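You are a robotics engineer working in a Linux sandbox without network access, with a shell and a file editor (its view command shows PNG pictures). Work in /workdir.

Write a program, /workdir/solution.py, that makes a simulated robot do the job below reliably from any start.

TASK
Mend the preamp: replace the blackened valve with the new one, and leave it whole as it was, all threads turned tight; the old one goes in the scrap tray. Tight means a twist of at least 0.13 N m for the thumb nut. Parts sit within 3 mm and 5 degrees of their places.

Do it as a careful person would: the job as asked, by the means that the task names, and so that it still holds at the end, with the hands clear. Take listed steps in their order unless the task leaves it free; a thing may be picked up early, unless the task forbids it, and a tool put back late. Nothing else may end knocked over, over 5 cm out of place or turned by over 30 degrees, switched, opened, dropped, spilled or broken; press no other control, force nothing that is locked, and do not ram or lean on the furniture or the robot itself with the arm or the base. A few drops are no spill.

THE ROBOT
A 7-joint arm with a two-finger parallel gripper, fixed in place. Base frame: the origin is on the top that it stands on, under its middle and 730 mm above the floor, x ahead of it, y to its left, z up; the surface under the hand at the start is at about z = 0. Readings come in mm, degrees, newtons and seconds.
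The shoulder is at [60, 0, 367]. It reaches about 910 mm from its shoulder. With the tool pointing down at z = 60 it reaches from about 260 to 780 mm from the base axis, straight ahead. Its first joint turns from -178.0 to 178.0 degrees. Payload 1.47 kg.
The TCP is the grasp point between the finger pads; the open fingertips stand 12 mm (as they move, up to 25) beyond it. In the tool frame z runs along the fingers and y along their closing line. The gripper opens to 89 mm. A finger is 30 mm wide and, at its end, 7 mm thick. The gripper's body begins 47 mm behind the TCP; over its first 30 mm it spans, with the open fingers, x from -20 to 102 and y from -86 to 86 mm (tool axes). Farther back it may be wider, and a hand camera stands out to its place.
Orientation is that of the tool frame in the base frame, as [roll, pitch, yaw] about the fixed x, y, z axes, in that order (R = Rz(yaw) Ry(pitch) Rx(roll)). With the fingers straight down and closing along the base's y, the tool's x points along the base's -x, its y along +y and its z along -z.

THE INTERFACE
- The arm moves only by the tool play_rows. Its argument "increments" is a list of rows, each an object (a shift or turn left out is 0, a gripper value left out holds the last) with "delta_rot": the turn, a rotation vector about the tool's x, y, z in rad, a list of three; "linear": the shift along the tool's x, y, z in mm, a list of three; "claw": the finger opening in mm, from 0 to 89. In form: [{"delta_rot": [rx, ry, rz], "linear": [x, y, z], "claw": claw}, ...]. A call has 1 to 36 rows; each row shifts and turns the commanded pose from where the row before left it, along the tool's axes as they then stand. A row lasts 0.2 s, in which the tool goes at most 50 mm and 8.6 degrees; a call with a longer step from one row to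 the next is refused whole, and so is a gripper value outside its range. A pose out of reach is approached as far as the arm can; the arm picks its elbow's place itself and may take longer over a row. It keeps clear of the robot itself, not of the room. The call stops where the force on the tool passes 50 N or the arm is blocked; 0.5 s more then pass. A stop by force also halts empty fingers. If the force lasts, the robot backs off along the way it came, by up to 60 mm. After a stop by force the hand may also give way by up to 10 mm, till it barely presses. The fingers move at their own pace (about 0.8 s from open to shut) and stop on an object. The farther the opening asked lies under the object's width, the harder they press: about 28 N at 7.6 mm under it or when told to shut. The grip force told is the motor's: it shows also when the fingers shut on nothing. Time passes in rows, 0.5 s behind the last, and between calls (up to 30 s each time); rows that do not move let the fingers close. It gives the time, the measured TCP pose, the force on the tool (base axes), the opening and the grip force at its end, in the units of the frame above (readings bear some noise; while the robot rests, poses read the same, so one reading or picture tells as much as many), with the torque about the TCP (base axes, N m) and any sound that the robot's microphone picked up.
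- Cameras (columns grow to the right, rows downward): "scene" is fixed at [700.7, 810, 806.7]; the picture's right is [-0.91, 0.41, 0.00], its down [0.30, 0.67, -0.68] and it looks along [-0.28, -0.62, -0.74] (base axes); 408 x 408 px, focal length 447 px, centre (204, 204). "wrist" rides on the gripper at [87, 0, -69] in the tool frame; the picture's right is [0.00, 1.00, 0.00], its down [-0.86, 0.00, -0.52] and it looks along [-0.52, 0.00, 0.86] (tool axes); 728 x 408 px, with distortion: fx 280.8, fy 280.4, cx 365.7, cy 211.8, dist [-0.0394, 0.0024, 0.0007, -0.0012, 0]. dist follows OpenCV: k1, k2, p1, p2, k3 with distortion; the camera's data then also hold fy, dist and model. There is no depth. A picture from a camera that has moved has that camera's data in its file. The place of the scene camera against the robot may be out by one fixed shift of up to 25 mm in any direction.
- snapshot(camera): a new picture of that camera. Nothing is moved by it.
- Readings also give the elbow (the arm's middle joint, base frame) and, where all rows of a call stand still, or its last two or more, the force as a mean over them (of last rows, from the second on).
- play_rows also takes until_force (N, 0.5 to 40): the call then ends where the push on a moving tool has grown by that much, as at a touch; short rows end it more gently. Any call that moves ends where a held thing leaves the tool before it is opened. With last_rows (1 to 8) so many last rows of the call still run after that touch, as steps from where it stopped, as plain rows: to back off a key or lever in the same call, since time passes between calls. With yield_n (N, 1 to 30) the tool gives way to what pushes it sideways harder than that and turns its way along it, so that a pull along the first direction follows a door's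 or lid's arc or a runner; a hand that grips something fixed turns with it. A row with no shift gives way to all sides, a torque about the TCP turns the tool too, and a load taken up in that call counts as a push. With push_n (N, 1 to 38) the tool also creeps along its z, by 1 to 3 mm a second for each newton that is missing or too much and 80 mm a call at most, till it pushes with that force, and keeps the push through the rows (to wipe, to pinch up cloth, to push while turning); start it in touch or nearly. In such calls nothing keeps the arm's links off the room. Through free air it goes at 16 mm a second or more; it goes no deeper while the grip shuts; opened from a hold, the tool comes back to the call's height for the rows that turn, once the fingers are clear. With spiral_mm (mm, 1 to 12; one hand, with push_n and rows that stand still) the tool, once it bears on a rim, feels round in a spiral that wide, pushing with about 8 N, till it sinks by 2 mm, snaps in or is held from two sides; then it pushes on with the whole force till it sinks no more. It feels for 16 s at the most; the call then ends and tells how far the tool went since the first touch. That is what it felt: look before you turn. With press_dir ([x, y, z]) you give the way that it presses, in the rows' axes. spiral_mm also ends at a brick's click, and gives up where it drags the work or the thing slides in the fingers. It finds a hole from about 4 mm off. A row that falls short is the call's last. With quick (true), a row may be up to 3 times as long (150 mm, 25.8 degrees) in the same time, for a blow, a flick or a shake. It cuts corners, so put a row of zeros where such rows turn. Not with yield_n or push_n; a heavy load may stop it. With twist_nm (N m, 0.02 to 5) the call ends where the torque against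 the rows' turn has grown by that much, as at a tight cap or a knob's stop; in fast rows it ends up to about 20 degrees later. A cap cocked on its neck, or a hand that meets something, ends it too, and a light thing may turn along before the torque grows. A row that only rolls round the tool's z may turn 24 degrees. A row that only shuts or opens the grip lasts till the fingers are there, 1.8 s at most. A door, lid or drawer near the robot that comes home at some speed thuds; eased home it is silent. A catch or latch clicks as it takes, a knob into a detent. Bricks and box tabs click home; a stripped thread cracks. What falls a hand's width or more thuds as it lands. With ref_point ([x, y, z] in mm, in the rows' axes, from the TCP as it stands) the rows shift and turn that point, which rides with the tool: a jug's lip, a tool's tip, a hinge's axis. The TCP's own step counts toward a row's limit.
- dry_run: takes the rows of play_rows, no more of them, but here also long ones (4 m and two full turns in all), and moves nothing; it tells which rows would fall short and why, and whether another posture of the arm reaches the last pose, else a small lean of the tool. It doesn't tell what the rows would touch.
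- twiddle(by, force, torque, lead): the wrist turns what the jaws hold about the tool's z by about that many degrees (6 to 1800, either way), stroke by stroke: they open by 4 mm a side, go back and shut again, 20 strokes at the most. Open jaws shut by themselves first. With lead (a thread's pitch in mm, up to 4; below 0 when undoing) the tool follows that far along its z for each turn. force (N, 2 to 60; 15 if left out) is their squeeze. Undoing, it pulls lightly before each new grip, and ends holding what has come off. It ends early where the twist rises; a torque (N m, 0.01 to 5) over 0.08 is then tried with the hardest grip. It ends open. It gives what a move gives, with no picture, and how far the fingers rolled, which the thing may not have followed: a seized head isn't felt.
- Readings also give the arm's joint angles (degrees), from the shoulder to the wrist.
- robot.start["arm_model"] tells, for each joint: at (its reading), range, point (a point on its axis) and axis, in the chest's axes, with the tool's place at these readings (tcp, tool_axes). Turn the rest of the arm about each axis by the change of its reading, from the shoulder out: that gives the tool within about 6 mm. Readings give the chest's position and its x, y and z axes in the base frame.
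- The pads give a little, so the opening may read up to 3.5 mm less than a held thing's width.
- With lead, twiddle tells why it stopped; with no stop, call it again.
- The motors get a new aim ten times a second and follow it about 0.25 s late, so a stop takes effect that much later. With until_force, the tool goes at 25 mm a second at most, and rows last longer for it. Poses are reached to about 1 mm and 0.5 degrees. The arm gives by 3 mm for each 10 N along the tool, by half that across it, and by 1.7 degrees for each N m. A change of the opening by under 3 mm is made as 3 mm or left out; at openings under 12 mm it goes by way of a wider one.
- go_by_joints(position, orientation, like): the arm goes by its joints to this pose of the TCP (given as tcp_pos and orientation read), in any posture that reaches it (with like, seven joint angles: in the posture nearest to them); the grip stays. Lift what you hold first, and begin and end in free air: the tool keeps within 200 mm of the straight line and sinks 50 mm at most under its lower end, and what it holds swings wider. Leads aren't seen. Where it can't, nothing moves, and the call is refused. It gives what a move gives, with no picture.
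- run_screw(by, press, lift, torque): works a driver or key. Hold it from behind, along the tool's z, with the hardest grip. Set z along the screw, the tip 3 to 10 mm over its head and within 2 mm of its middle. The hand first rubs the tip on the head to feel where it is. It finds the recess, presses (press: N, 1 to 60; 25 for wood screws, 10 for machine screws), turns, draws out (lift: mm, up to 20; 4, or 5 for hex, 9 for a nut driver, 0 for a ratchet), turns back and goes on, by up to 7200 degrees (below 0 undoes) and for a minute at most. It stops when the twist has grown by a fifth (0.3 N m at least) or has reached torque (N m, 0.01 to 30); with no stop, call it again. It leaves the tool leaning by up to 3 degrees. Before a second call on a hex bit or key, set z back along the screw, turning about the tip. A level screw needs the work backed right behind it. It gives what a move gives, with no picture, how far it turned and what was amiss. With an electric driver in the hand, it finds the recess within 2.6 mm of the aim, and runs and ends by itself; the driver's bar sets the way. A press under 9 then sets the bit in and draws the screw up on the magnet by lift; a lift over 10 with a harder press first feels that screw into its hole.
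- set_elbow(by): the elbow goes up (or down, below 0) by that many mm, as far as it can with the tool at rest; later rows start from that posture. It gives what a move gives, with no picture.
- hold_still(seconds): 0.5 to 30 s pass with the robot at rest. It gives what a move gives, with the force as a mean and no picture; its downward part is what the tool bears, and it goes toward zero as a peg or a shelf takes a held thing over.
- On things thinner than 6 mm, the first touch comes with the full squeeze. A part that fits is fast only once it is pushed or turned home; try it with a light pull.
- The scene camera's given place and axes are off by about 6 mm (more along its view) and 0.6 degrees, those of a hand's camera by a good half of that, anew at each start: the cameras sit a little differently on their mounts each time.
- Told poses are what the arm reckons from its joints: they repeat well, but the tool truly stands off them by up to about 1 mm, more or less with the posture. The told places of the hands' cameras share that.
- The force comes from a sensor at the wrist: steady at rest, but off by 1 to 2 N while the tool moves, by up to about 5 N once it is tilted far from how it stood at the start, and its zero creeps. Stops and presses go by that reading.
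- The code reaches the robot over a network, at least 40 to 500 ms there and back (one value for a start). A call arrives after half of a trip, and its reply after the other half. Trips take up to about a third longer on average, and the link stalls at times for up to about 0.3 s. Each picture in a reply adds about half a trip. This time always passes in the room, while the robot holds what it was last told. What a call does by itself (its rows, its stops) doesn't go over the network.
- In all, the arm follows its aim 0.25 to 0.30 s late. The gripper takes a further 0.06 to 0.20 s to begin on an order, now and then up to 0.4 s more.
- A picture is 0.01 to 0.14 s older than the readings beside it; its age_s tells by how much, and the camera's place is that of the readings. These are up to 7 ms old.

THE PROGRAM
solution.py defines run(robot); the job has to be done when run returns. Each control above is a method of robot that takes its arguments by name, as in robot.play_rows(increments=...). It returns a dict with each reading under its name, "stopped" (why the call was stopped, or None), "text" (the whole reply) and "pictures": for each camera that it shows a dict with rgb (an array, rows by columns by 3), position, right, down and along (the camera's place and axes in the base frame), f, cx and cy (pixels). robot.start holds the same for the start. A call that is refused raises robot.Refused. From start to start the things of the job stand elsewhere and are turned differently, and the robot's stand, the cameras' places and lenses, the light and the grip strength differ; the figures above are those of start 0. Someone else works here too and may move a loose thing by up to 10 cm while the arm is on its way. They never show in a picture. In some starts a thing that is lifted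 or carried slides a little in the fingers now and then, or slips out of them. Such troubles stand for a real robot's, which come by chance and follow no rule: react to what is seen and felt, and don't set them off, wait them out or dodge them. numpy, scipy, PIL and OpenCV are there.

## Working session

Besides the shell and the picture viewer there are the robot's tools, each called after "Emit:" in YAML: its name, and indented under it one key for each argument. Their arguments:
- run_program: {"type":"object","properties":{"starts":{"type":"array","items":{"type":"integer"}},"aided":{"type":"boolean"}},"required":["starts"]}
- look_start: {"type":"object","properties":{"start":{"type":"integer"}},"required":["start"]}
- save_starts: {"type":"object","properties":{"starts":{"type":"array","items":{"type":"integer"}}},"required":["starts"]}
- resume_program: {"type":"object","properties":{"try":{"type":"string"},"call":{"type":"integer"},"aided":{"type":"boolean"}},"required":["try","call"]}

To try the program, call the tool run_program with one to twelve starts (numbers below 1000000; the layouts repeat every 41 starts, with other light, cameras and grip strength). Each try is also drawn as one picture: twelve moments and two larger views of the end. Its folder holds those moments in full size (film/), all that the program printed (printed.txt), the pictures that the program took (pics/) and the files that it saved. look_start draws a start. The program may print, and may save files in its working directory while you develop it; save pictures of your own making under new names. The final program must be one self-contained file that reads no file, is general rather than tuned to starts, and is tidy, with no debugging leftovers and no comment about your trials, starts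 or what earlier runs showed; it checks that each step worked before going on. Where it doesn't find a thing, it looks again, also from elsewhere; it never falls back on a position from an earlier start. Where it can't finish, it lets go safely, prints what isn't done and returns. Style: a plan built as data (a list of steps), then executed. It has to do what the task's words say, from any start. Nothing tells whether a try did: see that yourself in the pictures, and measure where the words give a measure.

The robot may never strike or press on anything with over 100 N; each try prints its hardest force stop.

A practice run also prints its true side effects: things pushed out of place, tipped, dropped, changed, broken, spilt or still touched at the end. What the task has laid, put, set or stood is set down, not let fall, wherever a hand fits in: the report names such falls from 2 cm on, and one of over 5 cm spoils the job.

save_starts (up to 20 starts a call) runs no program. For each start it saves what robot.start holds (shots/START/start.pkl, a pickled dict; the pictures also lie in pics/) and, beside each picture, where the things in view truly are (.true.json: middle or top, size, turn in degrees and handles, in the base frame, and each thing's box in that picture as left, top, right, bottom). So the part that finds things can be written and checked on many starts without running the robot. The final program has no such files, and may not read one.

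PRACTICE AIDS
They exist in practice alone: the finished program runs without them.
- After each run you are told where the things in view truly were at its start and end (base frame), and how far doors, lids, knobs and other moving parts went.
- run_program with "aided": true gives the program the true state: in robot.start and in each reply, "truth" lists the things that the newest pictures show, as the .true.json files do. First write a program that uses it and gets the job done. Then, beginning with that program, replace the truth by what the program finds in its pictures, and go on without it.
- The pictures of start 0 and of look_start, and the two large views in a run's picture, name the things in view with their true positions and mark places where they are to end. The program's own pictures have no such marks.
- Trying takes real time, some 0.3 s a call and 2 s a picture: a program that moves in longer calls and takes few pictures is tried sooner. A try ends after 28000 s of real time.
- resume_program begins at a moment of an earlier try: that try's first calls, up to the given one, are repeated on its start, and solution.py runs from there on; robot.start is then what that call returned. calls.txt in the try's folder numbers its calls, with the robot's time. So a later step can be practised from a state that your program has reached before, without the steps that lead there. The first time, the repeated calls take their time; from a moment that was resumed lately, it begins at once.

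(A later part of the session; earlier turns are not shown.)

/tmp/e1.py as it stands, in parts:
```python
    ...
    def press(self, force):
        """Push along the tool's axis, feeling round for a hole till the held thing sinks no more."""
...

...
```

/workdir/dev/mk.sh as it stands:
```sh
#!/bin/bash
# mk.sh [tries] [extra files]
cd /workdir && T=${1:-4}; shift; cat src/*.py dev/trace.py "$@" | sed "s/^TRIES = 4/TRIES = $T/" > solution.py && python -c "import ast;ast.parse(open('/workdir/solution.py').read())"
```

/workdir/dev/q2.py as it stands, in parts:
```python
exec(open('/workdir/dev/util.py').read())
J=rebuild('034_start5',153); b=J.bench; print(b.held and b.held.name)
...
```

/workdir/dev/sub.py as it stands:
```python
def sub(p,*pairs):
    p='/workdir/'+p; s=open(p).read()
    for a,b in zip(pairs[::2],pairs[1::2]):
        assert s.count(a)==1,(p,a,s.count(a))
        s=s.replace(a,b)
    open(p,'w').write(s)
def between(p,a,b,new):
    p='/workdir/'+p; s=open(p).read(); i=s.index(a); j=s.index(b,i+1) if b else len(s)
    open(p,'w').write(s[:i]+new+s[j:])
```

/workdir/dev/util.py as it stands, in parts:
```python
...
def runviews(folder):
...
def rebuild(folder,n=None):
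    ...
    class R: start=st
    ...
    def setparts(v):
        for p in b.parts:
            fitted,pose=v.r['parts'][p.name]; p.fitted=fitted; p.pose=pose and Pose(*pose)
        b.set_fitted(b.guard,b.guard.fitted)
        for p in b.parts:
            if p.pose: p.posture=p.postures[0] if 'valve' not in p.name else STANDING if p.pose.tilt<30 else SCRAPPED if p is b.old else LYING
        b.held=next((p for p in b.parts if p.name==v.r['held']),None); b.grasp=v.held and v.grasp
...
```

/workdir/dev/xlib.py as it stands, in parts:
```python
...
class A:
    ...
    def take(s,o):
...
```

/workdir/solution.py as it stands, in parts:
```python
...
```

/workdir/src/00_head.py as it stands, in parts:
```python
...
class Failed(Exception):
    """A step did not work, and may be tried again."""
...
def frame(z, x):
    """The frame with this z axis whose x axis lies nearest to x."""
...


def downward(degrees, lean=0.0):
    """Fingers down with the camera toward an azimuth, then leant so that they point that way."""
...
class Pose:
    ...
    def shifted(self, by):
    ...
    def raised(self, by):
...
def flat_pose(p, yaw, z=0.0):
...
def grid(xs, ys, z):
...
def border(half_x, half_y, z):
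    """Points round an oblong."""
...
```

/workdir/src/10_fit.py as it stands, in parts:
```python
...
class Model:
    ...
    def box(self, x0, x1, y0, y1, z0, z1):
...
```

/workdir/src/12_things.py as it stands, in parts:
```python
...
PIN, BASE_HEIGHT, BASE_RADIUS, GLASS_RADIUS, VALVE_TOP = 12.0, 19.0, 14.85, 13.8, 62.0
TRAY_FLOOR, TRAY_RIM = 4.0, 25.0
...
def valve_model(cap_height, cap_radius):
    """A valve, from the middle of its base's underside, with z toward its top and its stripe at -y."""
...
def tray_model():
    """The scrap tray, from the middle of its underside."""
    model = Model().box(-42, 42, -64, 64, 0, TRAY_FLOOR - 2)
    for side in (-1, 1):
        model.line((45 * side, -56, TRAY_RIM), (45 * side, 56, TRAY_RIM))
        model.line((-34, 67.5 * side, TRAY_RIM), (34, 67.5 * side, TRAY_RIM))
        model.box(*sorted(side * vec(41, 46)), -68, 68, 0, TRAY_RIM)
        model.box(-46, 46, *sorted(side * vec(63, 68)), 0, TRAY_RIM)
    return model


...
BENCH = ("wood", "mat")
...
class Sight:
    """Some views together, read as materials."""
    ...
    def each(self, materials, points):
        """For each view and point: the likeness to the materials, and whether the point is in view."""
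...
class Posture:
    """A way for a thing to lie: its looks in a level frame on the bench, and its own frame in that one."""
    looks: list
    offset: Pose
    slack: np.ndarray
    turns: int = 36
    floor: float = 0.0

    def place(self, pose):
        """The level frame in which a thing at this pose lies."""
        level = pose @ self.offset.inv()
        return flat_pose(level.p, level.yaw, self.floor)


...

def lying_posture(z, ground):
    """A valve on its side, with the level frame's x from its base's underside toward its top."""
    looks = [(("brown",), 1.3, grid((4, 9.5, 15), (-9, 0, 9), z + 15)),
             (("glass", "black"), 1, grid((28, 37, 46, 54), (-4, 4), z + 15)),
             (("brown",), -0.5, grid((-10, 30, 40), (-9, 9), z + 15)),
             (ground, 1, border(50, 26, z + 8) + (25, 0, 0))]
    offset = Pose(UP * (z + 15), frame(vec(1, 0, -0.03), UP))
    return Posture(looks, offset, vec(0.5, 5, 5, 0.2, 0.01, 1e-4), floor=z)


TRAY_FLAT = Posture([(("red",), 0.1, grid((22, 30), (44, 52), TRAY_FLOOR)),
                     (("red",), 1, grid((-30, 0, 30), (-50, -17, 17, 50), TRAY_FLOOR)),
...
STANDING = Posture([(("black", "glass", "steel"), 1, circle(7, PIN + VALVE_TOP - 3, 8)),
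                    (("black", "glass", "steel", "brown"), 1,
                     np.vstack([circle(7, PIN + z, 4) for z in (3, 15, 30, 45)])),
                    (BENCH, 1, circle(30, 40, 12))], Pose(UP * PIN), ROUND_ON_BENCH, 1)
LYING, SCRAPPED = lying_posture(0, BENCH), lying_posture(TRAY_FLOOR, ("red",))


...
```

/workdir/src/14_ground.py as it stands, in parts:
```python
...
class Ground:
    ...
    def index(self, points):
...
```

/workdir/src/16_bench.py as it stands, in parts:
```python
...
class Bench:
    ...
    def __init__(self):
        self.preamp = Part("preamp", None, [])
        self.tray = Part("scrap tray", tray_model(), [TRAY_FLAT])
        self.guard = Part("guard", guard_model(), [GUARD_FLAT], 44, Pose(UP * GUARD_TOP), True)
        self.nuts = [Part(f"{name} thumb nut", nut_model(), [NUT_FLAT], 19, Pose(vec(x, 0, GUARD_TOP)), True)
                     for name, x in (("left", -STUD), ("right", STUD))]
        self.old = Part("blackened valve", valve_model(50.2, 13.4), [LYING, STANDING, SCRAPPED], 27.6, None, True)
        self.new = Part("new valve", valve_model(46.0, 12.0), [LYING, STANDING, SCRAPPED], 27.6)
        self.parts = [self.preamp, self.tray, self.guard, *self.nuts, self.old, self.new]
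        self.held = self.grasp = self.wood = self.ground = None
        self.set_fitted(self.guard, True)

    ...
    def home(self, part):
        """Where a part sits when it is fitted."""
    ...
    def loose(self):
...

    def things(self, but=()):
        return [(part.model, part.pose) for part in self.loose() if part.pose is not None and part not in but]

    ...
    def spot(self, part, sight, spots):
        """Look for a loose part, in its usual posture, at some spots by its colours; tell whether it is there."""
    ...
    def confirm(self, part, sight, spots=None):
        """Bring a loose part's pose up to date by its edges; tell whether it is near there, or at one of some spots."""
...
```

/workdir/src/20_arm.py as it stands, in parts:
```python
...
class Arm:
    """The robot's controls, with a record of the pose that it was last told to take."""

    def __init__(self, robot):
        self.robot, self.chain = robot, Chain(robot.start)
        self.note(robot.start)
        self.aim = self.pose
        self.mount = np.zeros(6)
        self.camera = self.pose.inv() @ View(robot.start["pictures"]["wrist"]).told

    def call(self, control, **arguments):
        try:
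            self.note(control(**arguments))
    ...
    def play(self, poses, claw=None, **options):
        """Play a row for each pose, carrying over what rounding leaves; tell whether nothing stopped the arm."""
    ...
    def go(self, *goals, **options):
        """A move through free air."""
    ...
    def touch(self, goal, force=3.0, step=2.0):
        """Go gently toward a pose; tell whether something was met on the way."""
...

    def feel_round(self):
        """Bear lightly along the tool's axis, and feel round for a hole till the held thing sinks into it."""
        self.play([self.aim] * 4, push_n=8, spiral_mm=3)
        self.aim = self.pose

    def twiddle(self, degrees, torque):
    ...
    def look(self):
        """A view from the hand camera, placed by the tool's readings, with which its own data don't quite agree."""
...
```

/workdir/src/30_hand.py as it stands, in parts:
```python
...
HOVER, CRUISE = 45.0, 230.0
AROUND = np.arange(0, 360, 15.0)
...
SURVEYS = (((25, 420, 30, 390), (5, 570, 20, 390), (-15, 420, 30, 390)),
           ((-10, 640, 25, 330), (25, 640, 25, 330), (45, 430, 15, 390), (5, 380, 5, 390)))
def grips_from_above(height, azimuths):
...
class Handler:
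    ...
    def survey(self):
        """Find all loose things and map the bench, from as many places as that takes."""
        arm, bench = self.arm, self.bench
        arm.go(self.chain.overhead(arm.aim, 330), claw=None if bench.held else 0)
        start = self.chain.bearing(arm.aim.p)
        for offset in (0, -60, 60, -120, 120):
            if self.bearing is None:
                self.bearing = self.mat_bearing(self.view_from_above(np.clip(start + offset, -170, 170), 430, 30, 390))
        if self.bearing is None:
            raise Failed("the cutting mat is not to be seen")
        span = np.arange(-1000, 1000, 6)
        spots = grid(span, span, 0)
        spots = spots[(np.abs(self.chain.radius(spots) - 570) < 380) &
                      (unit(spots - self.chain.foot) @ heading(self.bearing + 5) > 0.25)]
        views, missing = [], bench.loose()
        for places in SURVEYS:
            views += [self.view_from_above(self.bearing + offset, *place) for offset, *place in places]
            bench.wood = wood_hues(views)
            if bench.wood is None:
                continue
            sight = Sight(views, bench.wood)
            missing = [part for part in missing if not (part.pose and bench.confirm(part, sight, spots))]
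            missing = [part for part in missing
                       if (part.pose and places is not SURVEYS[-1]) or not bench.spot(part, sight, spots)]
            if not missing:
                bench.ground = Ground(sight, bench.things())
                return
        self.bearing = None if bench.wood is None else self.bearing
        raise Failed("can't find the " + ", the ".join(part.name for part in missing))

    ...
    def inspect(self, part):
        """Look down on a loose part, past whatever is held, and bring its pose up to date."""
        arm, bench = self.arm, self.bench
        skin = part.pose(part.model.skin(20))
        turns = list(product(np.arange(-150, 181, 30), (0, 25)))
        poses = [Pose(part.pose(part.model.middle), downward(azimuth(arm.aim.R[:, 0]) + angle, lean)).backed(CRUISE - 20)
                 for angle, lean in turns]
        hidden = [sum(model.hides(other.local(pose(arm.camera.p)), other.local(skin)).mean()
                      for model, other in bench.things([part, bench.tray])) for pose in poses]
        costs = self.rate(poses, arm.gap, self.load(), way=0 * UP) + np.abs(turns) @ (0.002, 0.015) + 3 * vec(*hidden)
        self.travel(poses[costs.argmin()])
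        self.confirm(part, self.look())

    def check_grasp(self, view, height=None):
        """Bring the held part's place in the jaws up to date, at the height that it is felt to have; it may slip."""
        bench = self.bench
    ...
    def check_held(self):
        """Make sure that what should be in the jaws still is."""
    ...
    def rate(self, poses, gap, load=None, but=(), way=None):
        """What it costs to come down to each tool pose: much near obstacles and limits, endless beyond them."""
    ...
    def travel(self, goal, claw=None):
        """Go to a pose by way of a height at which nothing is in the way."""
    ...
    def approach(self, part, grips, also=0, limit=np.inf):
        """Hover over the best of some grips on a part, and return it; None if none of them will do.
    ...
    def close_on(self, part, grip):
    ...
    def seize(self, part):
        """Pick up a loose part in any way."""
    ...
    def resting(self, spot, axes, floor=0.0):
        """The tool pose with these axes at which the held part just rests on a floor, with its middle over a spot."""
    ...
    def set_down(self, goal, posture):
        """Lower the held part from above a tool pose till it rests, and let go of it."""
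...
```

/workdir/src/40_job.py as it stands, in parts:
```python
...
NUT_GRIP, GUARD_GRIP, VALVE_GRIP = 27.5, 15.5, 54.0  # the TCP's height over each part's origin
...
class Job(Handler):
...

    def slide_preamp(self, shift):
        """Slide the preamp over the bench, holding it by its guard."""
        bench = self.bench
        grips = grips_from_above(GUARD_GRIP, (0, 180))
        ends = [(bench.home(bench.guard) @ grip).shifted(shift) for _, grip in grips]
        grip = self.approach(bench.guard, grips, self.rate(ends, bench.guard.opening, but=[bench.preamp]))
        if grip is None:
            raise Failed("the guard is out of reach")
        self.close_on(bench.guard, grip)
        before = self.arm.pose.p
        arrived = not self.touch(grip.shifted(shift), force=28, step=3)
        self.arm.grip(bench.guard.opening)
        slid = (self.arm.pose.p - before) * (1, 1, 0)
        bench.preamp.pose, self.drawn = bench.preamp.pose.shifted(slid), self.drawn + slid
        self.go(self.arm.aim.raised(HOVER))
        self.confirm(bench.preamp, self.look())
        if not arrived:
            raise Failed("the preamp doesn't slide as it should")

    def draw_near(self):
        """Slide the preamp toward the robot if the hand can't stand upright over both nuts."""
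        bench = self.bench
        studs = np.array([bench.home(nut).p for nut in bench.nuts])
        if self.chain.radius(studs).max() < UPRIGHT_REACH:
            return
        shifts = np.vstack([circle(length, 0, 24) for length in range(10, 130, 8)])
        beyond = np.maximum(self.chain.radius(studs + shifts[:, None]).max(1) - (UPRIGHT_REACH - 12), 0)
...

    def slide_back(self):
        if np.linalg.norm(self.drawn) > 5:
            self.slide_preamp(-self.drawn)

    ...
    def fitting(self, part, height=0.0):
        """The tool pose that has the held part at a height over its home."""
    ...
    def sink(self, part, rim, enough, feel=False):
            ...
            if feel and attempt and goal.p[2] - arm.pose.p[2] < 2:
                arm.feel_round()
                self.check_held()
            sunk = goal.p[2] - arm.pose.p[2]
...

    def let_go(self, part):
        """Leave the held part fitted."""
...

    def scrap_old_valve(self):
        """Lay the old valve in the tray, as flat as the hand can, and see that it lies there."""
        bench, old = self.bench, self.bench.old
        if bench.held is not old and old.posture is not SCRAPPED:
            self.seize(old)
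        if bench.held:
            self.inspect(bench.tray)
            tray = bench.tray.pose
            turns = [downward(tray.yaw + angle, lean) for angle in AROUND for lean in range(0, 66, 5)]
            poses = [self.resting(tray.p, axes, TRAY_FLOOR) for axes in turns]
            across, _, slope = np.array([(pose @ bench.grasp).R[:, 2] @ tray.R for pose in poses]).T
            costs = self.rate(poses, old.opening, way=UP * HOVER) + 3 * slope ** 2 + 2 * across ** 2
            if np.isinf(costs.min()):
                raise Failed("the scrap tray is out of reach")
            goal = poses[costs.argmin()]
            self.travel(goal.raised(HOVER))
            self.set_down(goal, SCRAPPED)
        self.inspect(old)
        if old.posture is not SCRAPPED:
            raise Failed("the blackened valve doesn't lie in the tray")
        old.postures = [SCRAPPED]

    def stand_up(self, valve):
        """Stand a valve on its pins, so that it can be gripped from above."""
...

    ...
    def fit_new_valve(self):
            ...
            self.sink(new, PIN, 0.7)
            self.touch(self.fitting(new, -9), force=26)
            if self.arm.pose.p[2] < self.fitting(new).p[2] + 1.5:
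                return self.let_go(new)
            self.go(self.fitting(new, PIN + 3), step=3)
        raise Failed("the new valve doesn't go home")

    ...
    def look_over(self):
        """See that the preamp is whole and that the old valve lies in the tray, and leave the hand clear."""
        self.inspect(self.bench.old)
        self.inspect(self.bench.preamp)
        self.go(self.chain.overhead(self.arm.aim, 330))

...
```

```bash
cd /workdir && python - <<'EOF'
import sys; sys.path.insert(0,'dev')
from sub import *
between('src/12_things.py','def lying_posture','TRAY_FLAT =','')
sub('src/12_things.py',
'''    turns: int = 36
    floor: float = 0.0
''','''    turns: int = 36
''',
'return flat_pose(level.p, level.yaw, self.floor)','return flat_pose(level.p, level.yaw)',
'''LYING, SCRAPPED = lying_posture(0, BENCH), lying_posture(TRAY_FLOOR, ("red",))
''','''LYING = Posture([(("brown",), 1.3, grid((4, 9.5, 15), (-9, 0, 9), 15)),
                 (("glass", "black"), 1, grid((28, 37, 46, 54), (-4, 4), 15)),
                 (("brown",), -0.5, grid((-10, 30, 40), (-9, 9), 15)),
                 (BENCH, 1, border(50, 26, 8) + (25, 0, 0))],
                Pose(UP * 15, frame(vec(1, 0, -0.03), UP)), vec(0.5, 5, 5, 0.2, 0.01, 1e-4))
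''')
sub('src/16_bench.py',
'valve_model(50.2, 13.4), [LYING, STANDING, SCRAPPED]','valve_model(50.2, 13.4), [LYING, STANDING]',
'valve_model(46.0, 12.0), [LYING, STANDING, SCRAPPED]','valve_model(46.0, 12.0), [LYING, STANDING]',
'''    def things(self, but=()):''','''    def note_scrapped(self, sight):
        """If the old valve is loose and something of its size is seen in the tray, count it as part of the tray."""
        if self.old in self.loose() and self.tray_is_filled(sight):
            self.parts.remove(self.old)
            self.tray.model.box(-30, 30, -52, 52, 0, TRAY_FLOOR + 2 * BASE_RADIUS)

    def tray_is_filled(self, sight):
        inside = grid(np.arange(-36, 37, 4), np.arange(-56, 57, 4), TRAY_FLOOR + BASE_RADIUS)
        red, seen = sight.each(("red",), self.tray.pose(inside))
        return (seen - red).sum() > 0.1 * max(seen.sum(), len(inside))

    def things(self, but=()):''')
sub('src/20_arm.py',
'''    def feel_round(self):
        """Bear lightly along the tool's axis, and feel round for a hole till the held thing sinks into it."""
        self.play([self.aim] * 4, push_n=8, spiral_mm=3)
        self.aim = self.pose
''','''    def press(self, force, **options):
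        """Push along the tool's axis for a second or more, then let up; tell whether something snapped home."""
        self.play([self.aim] * 5, push_n=force, **options)
        snapped = "snap" in self.text
        self.aim = self.pose.shifted(-self.GIVE * self.force)
        self.go(self.pose)
        return snapped
''',
'''    """The robot's controls, with a record of the pose that it was last told to take."""
''','''    """The robot's controls, with a record of the pose that it was last told to take."""

    GIVE = vec(0.15, 0.15, 0.33)  # mm for each newton, with the tool upright
''')
sub('src/30_hand.py',
'''            missing = [part for part in missing
                       if (part.pose and places is not SURVEYS[-1]) or not bench.spot(part, sight, spots)]
''','''            if bench.tray.pose and bench.tray not in missing:
                bench.note_scrapped(sight)
            missing = [part for part in missing if part in bench.parts and
                       ((part.pose and places is not SURVEYS[-1]) or not bench.spot(part, sight, spots))]
''',
'''        """Look down on a loose part, past whatever is held, and bring its pose up to date."""''',
'''        """Look down on a loose part, past whatever is held, bring its pose up to date and return the sight."""''',
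'''        self.travel(poses[costs.argmin()])
        self.confirm(part, self.look())
''','''        self.travel(poses[costs.argmin()])
        view = self.look()
        self.confirm(part, view)
        return Sight([view], bench.wood)
''')
between('src/40_job.py','    def slide_preamp','    def draw_near','''    def slide_preamp(self, shift):
        """Slide the preamp over the bench by its guard, bearing some of its weight so that it doesn't dig in."""
        arm, bench = self.arm, self.bench
        grips = grips_from_above(GUARD_GRIP, (0, 180))
        ends = [(bench.home(bench.guard) @ grip).shifted(shift) for _, grip in grips]
        grip = self.approach(bench.guard, grips, self.rate(ends, bench.guard.opening, but=[bench.preamp]))
        if grip is None:
            raise Failed("the guard is out of reach")
        self.close_on(bench.guard, grip)
        self.go(grip.raised(3.5))
        arrived = not self.touch(grip.raised(3.5).shifted(shift), force=30, step=3)
        slid = (arm.pose.p - grip.p) * (1, 1, 0)
        bench.preamp.pose, self.drawn = bench.preamp.pose.shifted(slid), self.drawn + slid
        self.go(grip.shifted(slid))
        arm.grip(bench.guard.opening)
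        self.go(arm.aim.raised(HOVER))
        self.confirm(bench.preamp, self.look())
        if not arrived:
            raise Failed("the preamp doesn't slide as it should")

''')
between('src/40_job.py','    def scrap_old_valve','    def stand_up','''    def scrap_old_valve(self):
        """Lay the old valve in the tray, as flat as the hand can, and see that it lies there."""
        bench, old = self.bench, self.bench.old
        if old not in bench.parts:
            return
        if bench.held is not old:
            self.seize(old)
        self.inspect(bench.tray)
        tray = bench.tray.pose
        turns = [downward(tray.yaw + angle, lean) for angle in AROUND for lean in range(0, 66, 5)]
        poses = [self.resting(tray.p, axes, TRAY_FLOOR) for axes in turns]
        across, _, slope = np.array([(pose @ bench.grasp).R[:, 2] @ tray.R for pose in poses]).T
        costs = self.rate(poses, old.opening, way=UP * HOVER) + 3 * slope ** 2 + 2 * across ** 2
        if np.isinf(costs.min()):
            raise Failed("the scrap tray is out of reach")
        goal = poses[costs.argmin()]
        self.travel(goal.raised(HOVER))
        self.set_down(goal, LYING)
        bench.note_scrapped(self.inspect(bench.tray))
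        if old in bench.parts:
            raise Failed("the blackened valve doesn't lie in the tray")

''')
sub('src/40_job.py',
'if np.linalg.norm(self.drawn) > 5:','if np.linalg.norm(self.drawn) > 10:',
'''                arm.feel_round()
''','''                arm.press(8, spiral_mm=3)
''',
'''            self.touch(self.fitting(new, -9), force=26)
            if self.arm.pose.p[2] < self.fitting(new).p[2] + 1.5:
                return self.let_go(new)
            self.go(self.fitting(new, PIN + 3), step=3)
''','''            for force in (15, 20, 24, 28, 30):
                if self.arm.press(force, yield_n=2):
                    return self.let_go(new)
                self.check_held()
                if self.arm.pose.p[2] < self.fitting(new, -8).p[2]:
                    break
            self.go(self.fitting(new, PIN + 8), step=3)
            self.check_grasp(self.look())
''',
'''        self.inspect(self.bench.old)
        self.inspect(self.bench.preamp)
''','''        if not self.bench.tray_is_filled(self.inspect(self.bench.tray)):
            raise Failed("the blackened valve doesn't lie in the tray")
        self.inspect(self.bench.preamp)
''')
EOF
grep -n 'SCRAPPED\|floor' src/*.py; sed -n '/^class Model/,/^class View/p' src/10_fit.py | grep -n 'def \|cached' ; sed -i 's/if p is b.old else LYING/if 0 else LYING/; s/else SCRAPPED if 0 else LYING/else LYING/' dev/util.py
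cat > dev/q6.py <<'EOF'
exec(open('/workdir/dev/util.py').read())
for s in (0,2,3,5,7,8):
    V=runviews(f'/workdir/runs/035_start{s}')
    ns=sorted(V); n=[k for k in ns if V[k].r['held']=='blackened valve'][-1]
    out=[]
    for ks in ([ns[:3]],[[n]],[[ns[ns.index(n)+1]]],[[k for k in ns if k>n and V[k].tool.p[2]>320][:3]]):
      for k in ks:
        if not k: continue
        v=V[ns[ns.index(n)+1]]; S=Sight([V[i] for i in k],v.r['wood'])
        inside = grid(np.arange(-36, 37, 4), np.arange(-56, 57, 4), TRAY_FLOOR + BASE_RADIUS)
        red, seen = S.each(("red",), v.parts['scrap tray'](inside))
        out.append((round((seen-red).sum()/max(seen.sum(),len(inside)),3),round(seen.sum()/len(inside),2)))
    print(s,out)
EOF
python dev/q6.py
```

```text
src/14_ground.py:23:        # The floor looks like the bench's wood, so elsewhere the bench counts only as far as things stand on it.
src/30_hand.py:296:    def resting(self, spot, axes, floor=0.0):
src/30_hand.py:297:        """The tool pose with these axes at which the held part just rests on a floor, with its middle over a spot."""
src/30_hand.py:300:        return Pose(vec(spot[0] - middle[0], spot[1] - middle[1], floor - load[:, 2].min()), axes)
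src/40_job.py:197:    def seating_costs(self, part, grips, floor):
src/40_job.py:199:        poses = [self.bench.home(part) @ grip.raised(-floor) for _, grip in grips]
4:    def __init__(self):
8:    def line(self, a, b, pitch=4.0):
16:    def loop(self, corners, pitch=4.0):
21:    def oblong(self, x0, x1, y0, y1, z, pitch=4.0):
24:    def ring(self, x, y, z, radius, count=24):
31:    def box(self, x0, x1, y0, y1, z0, z1):
35:    def drum(self, x, y, z0, z1, radius):
39:    def outline(self, x, y, z0, z1, radius, count):
44:    def add(self, other, shift):
54:    def edges(self, eye):
70:    def hides(self, eye, points, grow=-0.3):
91:    def distance(self, points):
101:    def skin(self, pitch):
103:        def spread(low, high):
114:    @cached_property
115:    def rims(self):
124:    @cached_property
125:    def middle(self):
130:def hand_model(gap):
141:def hand_bulk(gap):
154:def hand_skin(gap):
0 [(np.float32(0.073), np.float32(2.63)), (np.float32(0.067), np.float32(1.0)), (np.float32(0.395), np.float32(1.0))]
2 [(np.float32(0.066), np.float32(2.94)), (np.float32(0.056), np.float32(1.0)), (np.float32(0.336), np.float32(1.0))]
3 [(np.float32(0.042), np.float32(3.0)), (np.float32(0.112), np.float32(1.0)), (np.float32(0.382), np.float32(1.0)), (np.float32(0.352), np.float32(3.0))]
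5 [(np.float32(0.116), np.float32(3.0)), (np.float32(0.142), np.float32(0.99)), (np.float32(0.344), np.float32(1.0)), (np.float32(0.346), np.float32(3.0))]
7 [(np.float32(0.027), np.float32(2.77)), (np.float32(0.047), np.float32(1.0)), (np.float32(0.358), np.float32(1.0))]
8 [(np.float32(0.063), np.float32(3.0)), (np.float32(0.059), np.float32(1.0)), (np.float32(0.357), np.float32(1.0))]
```

```bash
cd /workdir && python - <<'EOF'
import sys; sys.path.insert(0,'dev')
from sub import *
sub('src/16_bench.py','self.tray.model.box(-30, 30, -52, 52, 0, TRAY_FLOOR + 2 * BASE_RADIUS)','self.tray.model = tray_model().box(-30, 30, -52, 52, 0, TRAY_FLOOR + 2 * BASE_RADIUS)',
'''        inside = grid(np.arange(-36, 37, 4), np.arange(-56, 57, 4), TRAY_FLOOR + BASE_RADIUS)
        red, seen = sight.each(("red",), self.tray.pose(inside))
        return (seen - red).sum() > 0.1 * max(seen.sum(), len(inside))''',
'''        inside = grid(np.arange(-36, 37, 4), np.arange(-56, 57, 4), TRAY_FLOOR + BASE_RADIUS)
        red, seen = sight.each(("red",), self.tray.pose(inside))
        return (seen - red > 0.8).sum() > 0.17 * max(seen.sum(), len(inside))''')
EOF
sed -i 's/round((seen-red).sum()/round(float((seen-red>0.8).sum()/; s/len(inside)),3),round(seen.sum()\/len(inside),2)))/len(inside))),3)))/' dev/q6.py; python dev/q6.py; sed -n '/def box/,/def drum/p' src/10_fit.py; dev/mk.sh 3
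```

```text
0 [0.03, 0.024, 0.314]
2 [0.014, 0.036, 0.216]
3 [0.007, 0.004, 0.249, 0.247]
5 [0.048, 0.034, 0.212, 0.218]
7 [0.0, 0.009, 0.254]
8 [0.004, 0.022, 0.241]
    def box(self, x0, x1, y0, y1, z0, z1):
        self.boxes.append((vec(x0, y0, z0), vec(x1, y1, z1)))
        return self

    def drum(self, x, y, z0, z1, radius):
```

```bash
cd /workdir && sed -i 's/> 0.17 \* max(seen.sum/> 0.12 * max(seen.sum/' src/16_bench.py && dev/mk.sh 3
```

```text
(no output)
```

Emit:
run_program:
  starts: [4,6,9,10,11,12,13,14,15,16,17,18]
  aided: true

```text
start 4: the program ran to its end; ended at 1094 s after 623 calls; force stops 0; side effects: none; picture: runs/038_start4/film.png
truly, at the start (base frame, mm): valve preamp middle [637.0, 146.0, 58.0], turned -136.0 degrees; valve guard middle [625.0, 159.0, 100.0], turned -136.0 degrees; valve middle [646.0, 180.0, 61.0], turned -136.0 degrees; valve middle [785.0, 377.0, 15.0], turned 101.0 degrees; thumb nut middle [684.0, 216.0, 112.0], turned -136.0 degrees; thumb nut middle [566.0, 103.0, 112.0], turned -136.0 degrees; blackened valve middle [603.0, 139.0, 61.0], turned -136.0 degrees; scrap tray top [430.0, 122.0, 4.0], turned 41.0 degrees; modular synth leaflet middle [406.0, -349.0, 133.0], turned -135.0 degrees; noise module middle [424.0, -38.0, 26.0], turned -138.0 degrees; modular synth case middle [245.0, -104.0, 22.0], turned -135.0 degrees; preamp leaflet middle [734.0, -7.0, 133.0], turned -134.0 degrees; scrap tray middle [430.0, 122.0, 13.0], turned 41.0 degrees
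truly, at the end (base frame, mm): valve preamp middle [623.0, 144.0, 58.0], turned -137.0 degrees; valve guard middle [611.0, 157.0, 100.0], turned -136.0 degrees; valve middle [633.0, 177.0, 61.0], turned -137.0 degrees; valve middle [589.0, 136.0, 61.0], turned -137.0 degrees; thumb nut middle [671.0, 213.0, 112.0], turned -139.0 degrees; thumb nut middle [551.0, 101.0, 112.0], turned 38.0 degrees; blackened valve middle [429.0, 124.0, 19.0], turned 169.0 degrees; scrap tray top [430.0, 122.0, 4.0], turned 41.0 degrees; preamp leaflet middle [734.0, -7.0, 133.0], turned -134.0 degrees; valve block middle [715.0, 296.0, 10.0], turned -135.0 degrees; scrap tray middle [430.0, 122.0, 13.0], turned 41.0 degrees; noise module middle [424.0, -38.0, 26.0], turned -138.0 degrees
Trying to fit the new valve: the new valve doesn't go home.
The preamp is mended.

start 6: the program ran to its end; ended at 908 s after 508 calls; force stops 0; side effects: none; picture: runs/038_start6/film.png
truly, at the start (base frame, mm): valve preamp middle [178.0, 598.0, 58.0], turned -96.0 degrees; valve guard middle [160.0, 600.0, 100.0], turned -96.0 degrees; valve middle [163.0, 630.0, 61.0], turned -96.0 degrees; valve middle [294.0, 655.0, 15.0], turned -91.0 degrees; thumb nut middle [169.0, 682.0, 112.0], turned -96.0 degrees; thumb nut middle [151.0, 519.0, 112.0], turned -96.0 degrees; blackened valve middle [157.0, 570.0, 61.0], turned -96.0 degrees; scrap tray top [220.0, 339.0, 4.0], turned 131.0 degrees; scrap tray middle [220.0, 339.0, 13.0], turned 131.0 degrees
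truly, at the end (base frame, mm): valve preamp middle [178.0, 598.0, 58.0], turned -96.0 degrees; valve guard middle [161.0, 601.0, 100.0], turned -97.0 degrees; valve middle [164.0, 630.0, 61.0], turned -96.0 degrees; valve middle [157.0, 571.0, 61.0], turned -96.0 degrees; thumb nut middle [170.0, 682.0, 112.0], turned -49.0 degrees; thumb nut middle [151.0, 519.0, 112.0], turned -125.0 degrees; blackened valve middle [208.0, 332.0, 19.0], turned 93.0 degrees; scrap tray top [220.0, 339.0, 4.0], turned 131.0 degrees; valve block middle [347.0, 565.0, 10.0], turned -90.0 degrees; scrap tray middle [220.0, 339.0, 13.0], turned 131.0 degrees
The preamp is mended.

start 9: the program ran to its end; ended at 786 s after 478 calls; force stops 0; side effects: none; picture: runs/038_start9/film.png
truly, at the start (base frame, mm): valve preamp middle [604.0, 361.0, 58.0], turned -90.0 degrees; valve guard middle [586.0, 361.0, 100.0], turned -90.0 degrees; valve middle [586.0, 391.0, 61.0], turned -90.0 degrees; valve middle [388.0, 231.0, 15.0], turned 149.0 degrees; thumb nut middle [586.0, 443.0, 112.0], turned -90.0 degrees; thumb nut middle [586.0, 279.0, 112.0], turned -90.0 degrees; blackened valve middle [586.0, 331.0, 61.0], turned -90.0 degrees; scrap tray top [467.0, 86.0, 4.0], turned 30.0 degrees; scrap tray middle [467.0, 86.0, 13.0], turned 30.0 degrees; noise module middle [460.0, -73.0, 26.0], turned -138.0 degrees; preamp leaflet middle [763.0, -2.0, 133.0], turned -131.0 degrees; modular synth case middle [281.0, -139.0, 22.0], turned -135.0 degrees; valve block middle [751.0, 261.0, 10.0], turned -135.0 degrees
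truly, at the end (base frame, mm): valve preamp middle [604.0, 361.0, 58.0], turned -90.0 degrees; valve guard middle [586.0, 361.0, 100.0], turned -90.0 degrees; valve middle [586.0, 391.0, 61.0], turned -90.0 degrees; valve middle [586.0, 331.0, 61.0], turned -90.0 degrees; thumb nut middle [586.0, 443.0, 112.0], turned -56.0 degrees; thumb nut middle [586.0, 279.0, 112.0], turned 84.0 degrees; blackened valve middle [472.0, 91.0, 19.0], turned -154.0 degrees; scrap tray top [467.0, 86.0, 4.0], turned 30.0 degrees; valve block middle [751.0, 261.0, 10.0], turned -135.0 degrees; scrap tray middle [467.0, 86.0, 13.0], turned 30.0 degrees
The preamp is mended.

start 10: the program ran to its end; ended at 971 s after 576 calls; force stops 0; side effects: none; picture: runs/038_start10/film.png
truly, at the start (base frame, mm): valve preamp middle [129.0, 612.0, 58.0], turned -82.0 degrees; valve guard middle [111.0, 609.0, 100.0], turned -82.0 degrees; valve middle [107.0, 639.0, 61.0], turned -82.0 degrees; valve middle [282.0, 747.0, 15.0], turned -141.0 degrees; thumb nut middle [99.0, 690.0, 112.0], turned -82.0 degrees; thumb nut middle [123.0, 528.0, 112.0], turned -82.0 degrees; blackened valve middle [115.0, 579.0, 61.0], turned -82.0 degrees; scrap tray top [206.0, 401.0, 4.0], turned -45.0 degrees; scrap tray middle [206.0, 401.0, 13.0], turned -45.0 degrees; noise module middle [377.0, 223.0, 26.0], turned -93.0 degrees; modular synth case middle [297.0, 50.0, 22.0], turned -90.0 degrees; preamp leaflet middle [530.0, 484.0, 133.0], turned -93.0 degrees
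truly, at the end (base frame, mm): valve preamp middle [129.0, 612.0, 58.0], turned -82.0 degrees; valve guard middle [111.0, 610.0, 100.0], turned -82.0 degrees; valve middle [107.0, 639.0, 61.0], turned -82.0 degrees; valve middle [115.0, 580.0, 61.0], turned -82.0 degrees; thumb nut middle [99.0, 690.0, 112.0], turned -94.0 degrees; thumb nut middle [122.0, 528.0, 112.0], turned 108.0 degrees; blackened valve middle [200.0, 404.0, 19.0], turned -16.0 degrees; scrap tray top [206.0, 401.0, 4.0], turned -45.0 degrees; valve block middle [347.0, 665.0, 10.0], turned -90.0 degrees; scrap tray middle [206.0, 401.0, 13.0], turned -45.0 degrees
Trying to fit the new valve: the new valve slipped out of the jaws.
The preamp is mended.

start 11: the program crashed; ended at 252 s after 149 calls; force stops 0; side effects: none; picture: runs/038_start11/film.png
truly, at the start (base frame, mm): valve preamp middle [495.0, 325.0, 58.0], turned -136.0 degrees; valve guard middle [483.0, 338.0, 100.0], turned -136.0 degrees; valve middle [504.0, 359.0, 61.0], turned -136.0 degrees; valve middle [620.0, 264.0, 15.0], turned -55.0 degrees; thumb nut middle [541.0, 395.0, 112.0], turned -136.0 degrees; thumb nut middle [424.0, 280.0, 112.0], turned -136.0 degrees; blackened valve middle [461.0, 317.0, 61.0], turned -136.0 degrees; scrap tray top [586.0, 104.0, 4.0], turned -91.0 degrees; modular synth case middle [316.0, -104.0, 22.0], turned -135.0 degrees; noise module middle [495.0, -38.0, 26.0], turned -138.0 degrees; scrap tray middle [586.0, 104.0, 13.0], turned -91.0 degrees
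truly, at the end (base frame, mm): valve preamp middle [495.0, 325.0, 58.0], turned -136.0 degrees; valve guard middle [482.0, 338.0, 100.0], turned -136.0 degrees; valve middle [504.0, 359.0, 61.0], turned -136.0 degrees; valve middle [620.0, 264.0, 15.0], turned -55.0 degrees; thumb nut middle [450.0, 149.0, 7.0], turned -30.0 degrees; thumb nut middle [346.0, 270.0, 7.0], turned 141.0 degrees; blackened valve middle [461.0, 317.0, 61.0], turned -136.0 degrees; scrap tray top [586.0, 104.0, 4.0], turned -91.0 degrees; noise module middle [495.0, -38.0, 26.0], turned -138.0 degrees; scrap tray middle [586.0, 104.0, 13.0], turned -91.0 degrees; modular synth case middle [316.0, -104.0, 22.0], turned -135.0 degrees; preamp leaflet middle [811.0, 34.0, 133.0], turned -139.0 degrees
Trying to take off the right thumb nut: the right thumb nut slipped out of the jaws.
Traceback (most recent call last):
  File "solution.py", line 2021, in run
    try: _run0(_Robot(robot))
         ~~~~~^^^^^^^^^^^^^^^
  File "solution.py", line 1939, in run
    if not carry_out(job, *step):
           ~~~~~~~~~^^^^^^^^^^^^
  File "solution.py", line 2015, in carry_out
    L('==',name,round(_tm.process_time())); return _carry0(job,name,*a)
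                                                   ~~~~~~~^^^^^^^^^^^^^
  File "solution.py", line 1927, in carry_out
    job.recover()
    ~~~~~~~~~~~^^
  File "solution.py", line 1881, in recover
    self.survey()
    ~~~~~~~~~~~^^
  File "solution.py", line 1186, in survey
    missing = [part for part in missing if not (part.pose and bench.confirm(part, sight, spots))]
                                                              ~~~~~~~~~~~~~^^^^^^^^^^^^^^^^^^^^
  File "solution.py", line 1978, in w
    r=f(s,*a,**k); after(s,r,*a); return r
  File "solution.py", line 898, in confirm
    views, guess = sight.views, part.place @ part.posture.offset
                                ^^^^^^^^^^
  File "solution.py", line 818, in place
    return self.posture.place(self.pose)
           ^^^^^^^^^^^^^^^^^^
AttributeError: 'NoneType' object has no attribute 'place'

start 12: the program ran to its end; ended at 849 s after 510 calls; force stops 0; side effects: none; picture: runs/038_start12/film.png
truly, at the start (base frame, mm): valve preamp middle [559.0, 398.0, 58.0], turned 171.0 degrees; valve guard middle [562.0, 416.0, 100.0], turned 171.0 degrees; valve middle [592.0, 411.0, 61.0], turned 171.0 degrees; valve middle [705.0, 211.0, 15.0], turned 91.0 degrees; thumb nut middle [643.0, 403.0, 112.0], turned 171.0 degrees; thumb nut middle [481.0, 429.0, 112.0], turned 171.0 degrees; blackened valve middle [533.0, 421.0, 61.0], turned 171.0 degrees; scrap tray top [517.0, 161.0, 4.0], turned -135.0 degrees
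truly, at the end (base frame, mm): valve preamp middle [559.0, 398.0, 58.0], turned 171.0 degrees; valve guard middle [563.0, 417.0, 100.0], turned 171.0 degrees; valve middle [592.0, 411.0, 61.0], turned 171.0 degrees; valve middle [533.0, 421.0, 61.0], turned 171.0 degrees; thumb nut middle [643.0, 403.0, 112.0], turned -76.0 degrees; thumb nut middle [481.0, 429.0, 112.0], turned 157.0 degrees; blackened valve middle [518.0, 163.0, 19.0], turned -112.0 degrees; scrap tray top [517.0, 161.0, 4.0], turned -135.0 degrees; valve block middle [751.0, 331.0, 10.0], turned -135.0 degrees; scrap tray middle [517.0, 161.0, 13.0], turned -135.0 degrees
The preamp is mended.

start 13: the program ran to its end; ended at 942 s after 553 calls; force stops 0; side effects: none; picture: runs/038_start13/film.png
truly, at the start (base frame, mm): valve preamp middle [569.0, -268.0, 58.0], turned 120.0 degrees; valve guard middle [584.0, -259.0, 100.0], turned 120.0 degrees; valve middle [599.0, -285.0, 61.0], turned 120.0 degrees; valve middle [659.0, -99.0, 15.0], turned -93.0 degrees; thumb nut middle [625.0, -330.0, 112.0], turned 120.0 degrees; thumb nut middle [543.0, -188.0, 112.0], turned 120.0 degrees; blackened valve middle [569.0, -233.0, 61.0], turned 120.0 degrees; scrap tray top [375.0, -325.0, 4.0], turned 180.0 degrees; modular synth leaflet middle [40.0, -534.0, 133.0], turned 180.0 degrees; noise module middle [273.0, -327.0, 26.0], turned 177.0 degrees; modular synth case middle [100.0, -247.0, 22.0], turned 180.0 degrees; scrap tray middle [375.0, -325.0, 13.0], turned 180.0 degrees; preamp leaflet middle [542.0, -514.0, 133.0], turned -179.0 degrees
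truly, at the end (base frame, mm): valve preamp middle [568.0, -268.0, 58.0], turned 120.0 degrees; valve guard middle [584.0, -258.0, 100.0], turned 120.0 degrees; valve middle [599.0, -284.0, 61.0], turned 120.0 degrees; valve middle [568.0, -232.0, 62.0], turned 120.0 degrees; thumb nut middle [625.0, -329.0, 112.0], turned -94.0 degrees; thumb nut middle [543.0, -188.0, 112.0], turned -126.0 degrees; blackened valve middle [365.0, -327.0, 19.0], turned -3.0 degrees; scrap tray top [375.0, -325.0, 4.0], turned 180.0 degrees; preamp leaflet middle [542.0, -514.0, 133.0], turned -179.0 degrees; valve block middle [715.0, -297.0, 10.0], turned 180.0 degrees; scrap tray middle [375.0, -325.0, 13.0], turned 180.0 degrees; noise module middle [273.0, -327.0, 26.0], turned 177.0 degrees
Trying to put the guard back: the guard slipped out of the jaws.
The preamp is mended.

start 14: the program ran to its end; ended at 827 s after 500 calls; force stops 0; side effects: none; picture: runs/038_start14/film.png
truly, at the start (base frame, mm): valve preamp middle [548.0, 287.0, 58.0], turned -56.0 degrees; valve guard middle [533.0, 277.0, 100.0], turned -56.0 degrees; valve middle [516.0, 302.0, 61.0], turned -56.0 degrees; valve middle [710.0, 412.0, 15.0], turned 77.0 degrees; thumb nut middle [487.0, 345.0, 112.0], turned -56.0 degrees; thumb nut middle [578.0, 208.0, 112.0], turned -56.0 degrees; blackened valve middle [549.0, 252.0, 61.0], turned -56.0 degrees; scrap tray top [566.0, 36.0, 4.0], turned -135.0 degrees; noise module middle [495.0, -38.0, 26.0], turned -138.0 degrees; scrap tray middle [566.0, 36.0, 13.0], turned -135.0 degrees; modular synth case middle [316.0, -104.0, 22.0], turned -135.0 degrees; modular synth leaflet middle [477.0, -349.0, 133.0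], turned -135.0 degrees; preamp leaflet middle [795.0, -22.0, 133.0], turned -136.0 degrees
truly, at the end (base frame, mm): valve preamp middle [547.0, 286.0, 58.0], turned -56.0 degrees; valve guard middle [533.0, 276.0, 100.0], turned -56.0 degrees; valve middle [516.0, 301.0, 61.0], turned -56.0 degrees; valve middle [550.0, 252.0, 61.0], turned -56.0 degrees; thumb nut middle [487.0, 344.0, 112.0], turned 12.0 degrees; thumb nut middle [578.0, 208.0, 112.0], turned -137.0 degrees; blackened valve middle [567.0, 34.0, 19.0], turned 59.0 degrees; scrap tray top [566.0, 36.0, 4.0], turned -135.0 degrees; valve block middle [786.0, 296.0, 10.0], turned -135.0 degrees; scrap tray middle [566.0, 36.0, 13.0], turned -135.0 degrees
The preamp is mended.

start 15: the program crashed; ended at 142 s after 88 calls; force stops 0; side effects: none; picture: runs/038_start15/film.png
truly, at the start (base frame, mm): valve preamp middle [524.0, 371.0, 58.0], turned -155.0 degrees; valve guard middle [516.0, 388.0, 100.0], turned -155.0 degrees; valve middle [543.0, 401.0, 61.0], turned -155.0 degrees; valve middle [649.0, 501.0, 15.0], turned 130.0 degrees; thumb nut middle [590.0, 423.0, 112.0], turned -155.0 degrees; thumb nut middle [442.0, 352.0, 112.0], turned -155.0 degrees; blackened valve middle [489.0, 375.0, 61.0], turned -155.0 degrees; scrap tray top [690.0, 252.0, 4.0], turned -137.0 degrees; noise module middle [530.0, 68.0, 26.0], turned -138.0 degrees; modular synth case middle [351.0, 2.0, 22.0], turned -135.0 degrees; modular synth leaflet middle [512.0, -243.0, 133.0], turned -135.0 degrees; scrap tray middle [690.0, 252.0, 13.0], turned -137.0 degrees; preamp leaflet middle [855.0, 130.0, 133.0], turned -131.0 degrees
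truly, at the end (base frame, mm): valve preamp middle [524.0, 371.0, 58.0], turned -154.0 degrees; valve guard middle [516.0, 388.0, 100.0], turned -154.0 degrees; valve middle [543.0, 401.0, 61.0], turned -154.0 degrees; valve middle [649.0, 501.0, 15.0], turned 130.0 degrees; thumb nut middle [590.0, 423.0, 117.0], turned 77.0 degrees; thumb nut middle [442.0, 352.0, 112.0], turned -154.0 degrees; blackened valve middle [489.0, 375.0, 61.0], turned -154.0 degrees; scrap tray top [690.0, 252.0, 4.0], turned -137.0 degrees; noise module middle [530.0, 68.0, 26.0], turned -138.0 degrees; modular synth case middle [351.0, 2.0, 22.0], turned -135.0 degrees; modular synth leaflet middle [512.0, -243.0, 133.0], turned -135.0 degrees
Trying to take off the left thumb nut: the left thumb nut slipped out of the jaws.
Traceback (most recent call last):
  File "solution.py", line 2021, in run
    try: _run0(_Robot(robot))
         ~~~~~^^^^^^^^^^^^^^^
  File "solution.py", line 1939, in run
    if not carry_out(job, *step):
           ~~~~~~~~~^^^^^^^^^^^^
  File "solution.py", line 2015, in carry_out
    L('==',name,round(_tm.process_time())); return _carry0(job,name,*a)
                                                   ~~~~~~~^^^^^^^^^^^^^
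  File "solution.py", line 1927, in carry_out
    job.recover()
    ~~~~~~~~~~~^^
  File "solution.py", line 1881, in recover
    self.survey()
    ~~~~~~~~~~~^^
  File "solution.py", line 1186, in survey
    missing = [part for part in missing if not (part.pose and bench.confirm(part, sight, spots))]
                                                              ~~~~~~~~~~~~~^^^^^^^^^^^^^^^^^^^^
  File "solution.py", line 1978, in w
    r=f(s,*a,**k); after(s,r,*a); return r
  File "solution.py", line 898, in confirm
    views, guess = sight.views, part.place @ part.posture.offset
                                ^^^^^^^^^^
  File "solution.py", line 818, in place
    return self.posture.place(self.pose)
           ^^^^^^^^^^^^^^^^^^
AttributeError: 'NoneType' object has no attribute 'place'

start 16: the program ran to its end; ended at 150 s after 82 calls; force stops 0; side effects: none; picture: runs/038_start16/film.png
truly, at the start (base frame, mm): valve preamp middle [648.0, 140.0, 58.0], turned -148.0 degrees; valve guard middle [639.0, 156.0, 100.0], turned -148.0 degrees; valve middle [665.0, 171.0, 61.0], turned -148.0 degrees; valve middle [446.0, 259.0, 15.0], turned 53.0 degrees; thumb nut middle [709.0, 199.0, 112.0], turned -148.0 degrees; thumb nut middle [569.0, 113.0, 112.0], turned -148.0 degrees; blackened valve middle [614.0, 140.0, 61.0], turned -148.0 degrees; scrap tray top [607.0, 375.0, 4.0], turned 3.0 degrees; modular synth leaflet middle [476.0, -349.0, 133.0], turned -135.0 degrees; noise module middle [495.0, -38.0, 26.0], turned -138.0 degrees; modular synth case middle [316.0, -104.0, 22.0], turned -135.0 degrees; screw block middle [210.0, -316.0, 8.0], turned -135.0 degrees; preamp leaflet middle [808.0, -1.0, 133.0], turned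 -133.0 degrees
truly, at the end (base frame, mm): valve preamp middle [648.0, 140.0, 58.0], turned -148.0 degrees; valve guard middle [639.0, 156.0, 100.0], turned -148.0 degrees; valve middle [665.0, 171.0, 61.0], turned -148.0 degrees; valve middle [446.0, 259.0, 15.0], turned 53.0 degrees; thumb nut middle [709.0, 199.0, 112.0], turned -148.0 degrees; thumb nut middle [569.0, 113.0, 112.0], turned -148.0 degrees; blackened valve middle [614.0, 140.0, 61.0], turned -148.0 degrees; scrap tray top [607.0, 375.0, 4.0], turned 3.0 degrees; preamp leaflet middle [808.0, -1.0, 133.0], turned -133.0 degrees; valve block middle [786.0, 296.0, 10.0], turned -135.0 degrees; scrap tray middle [607.0, 375.0, 13.0], turned 3.0 degrees; noise module middle [495.0, -38.0, 26.0], turned -138.0 degrees
Trying to calibrate the hand camera: the pictures of the preamp don't agree.
Trying to calibrate the hand camera: the pictures of the preamp don't agree.
Trying to calibrate the hand camera: the pictures of the preamp don't agree.
Not done: calibrate the hand camera; bring the preamp within reach; take off the left thumb nut; take off the right thumb nut; take off the guard; tell which valve is blackened; pull the blackened valve; lay the blackened valve in the scrap tray; fit the new valve; put the guard back; screw on the left thumb nut; screw on the right thumb nut; slide the preamp back; look the work over.

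start 17: the program ran to its end; ended at 868 s after 504 calls; force stops 0; side effects: none; picture: runs/038_start17/film.png
truly, at the start (base frame, mm): valve preamp middle [482.0, 256.0, 58.0], turned -134.0 degrees; valve guard middle [469.0, 268.0, 100.0], turned -134.0 degrees; valve middle [490.0, 290.0, 61.0], turned -134.0 degrees; valve middle [664.0, 153.0, 15.0], turned 73.0 degrees; thumb nut middle [526.0, 327.0, 112.0], turned -134.0 degrees; thumb nut middle [412.0, 209.0, 112.0], turned -134.0 degrees; blackened valve middle [449.0, 247.0, 61.0], turned -134.0 degrees; scrap tray top [495.0, 36.0, 4.0], turned -135.0 degrees
truly, at the end (base frame, mm): valve preamp middle [482.0, 256.0, 58.0], turned -134.0 degrees; valve guard middle [470.0, 269.0, 100.0], turned -134.0 degrees; valve middle [490.0, 290.0, 61.0], turned -134.0 degrees; valve middle [448.0, 247.0, 61.0], turned -134.0 degrees; thumb nut middle [526.0, 327.0, 112.0], turned -109.0 degrees; thumb nut middle [412.0, 210.0, 112.0], turned 14.0 degrees; blackened valve middle [497.0, 27.0, 19.0], turned 76.0 degrees; scrap tray top [495.0, 36.0, 4.0], turned -135.0 degrees; scrap tray middle [495.0, 36.0, 13.0], turned -135.0 degrees; valve block middle [715.0, 296.0, 10.0], turned -135.0 degrees; preamp leaflet middle [727.0, -9.0, 133.0], turned -137.0 degrees; noise module middle [424.0, -38.0, 26.0], turned -138.0 degrees
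The preamp is mended.

start 18: the program ran to its end; ended at 848 s after 502 calls; force stops 0; side effects: none; picture: runs/038_start18/film.png
truly, at the start (base frame, mm): valve preamp middle [513.0, 396.0, 58.0], turned -88.0 degrees; valve guard middle [495.0, 395.0, 100.0], turned -88.0 degrees; valve middle [494.0, 425.0, 61.0], turned -88.0 degrees; valve middle [854.0, 259.0, 15.0], turned -153.0 degrees; thumb nut middle [492.0, 477.0, 112.0], turned -88.0 degrees; thumb nut middle [497.0, 313.0, 112.0], turned -88.0 degrees; blackened valve middle [496.0, 365.0, 61.0], turned -88.0 degrees; scrap tray top [720.0, 212.0, 4.0], turned -39.0 degrees; noise module middle [530.0, -3.0, 26.0], turned -138.0 degrees; modular synth case middle [351.0, -68.0, 22.0], turned -135.0 degrees; modular synth leaflet middle [512.0, -314.0, 133.0], turned -135.0 degrees
truly, at the end (base frame, mm): valve preamp middle [513.0, 396.0, 58.0], turned -88.0 degrees; valve guard middle [495.0, 395.0, 100.0], turned -88.0 degrees; valve middle [494.0, 425.0, 61.0], turned -88.0 degrees; valve middle [495.0, 365.0, 61.0], turned -88.0 degrees; thumb nut middle [492.0, 477.0, 112.0], turned -69.0 degrees; thumb nut middle [497.0, 313.0, 112.0], turned -53.0 degrees; blackened valve middle [713.0, 207.0, 19.0], turned -12.0 degrees; scrap tray top [720.0, 212.0, 4.0], turned -39.0 degrees; scrap tray middle [720.0, 212.0, 13.0], turned -39.0 degrees; valve block middle [820.0, 333.0, 10.0], turned -136.0 degrees
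The preamp is mended.
```

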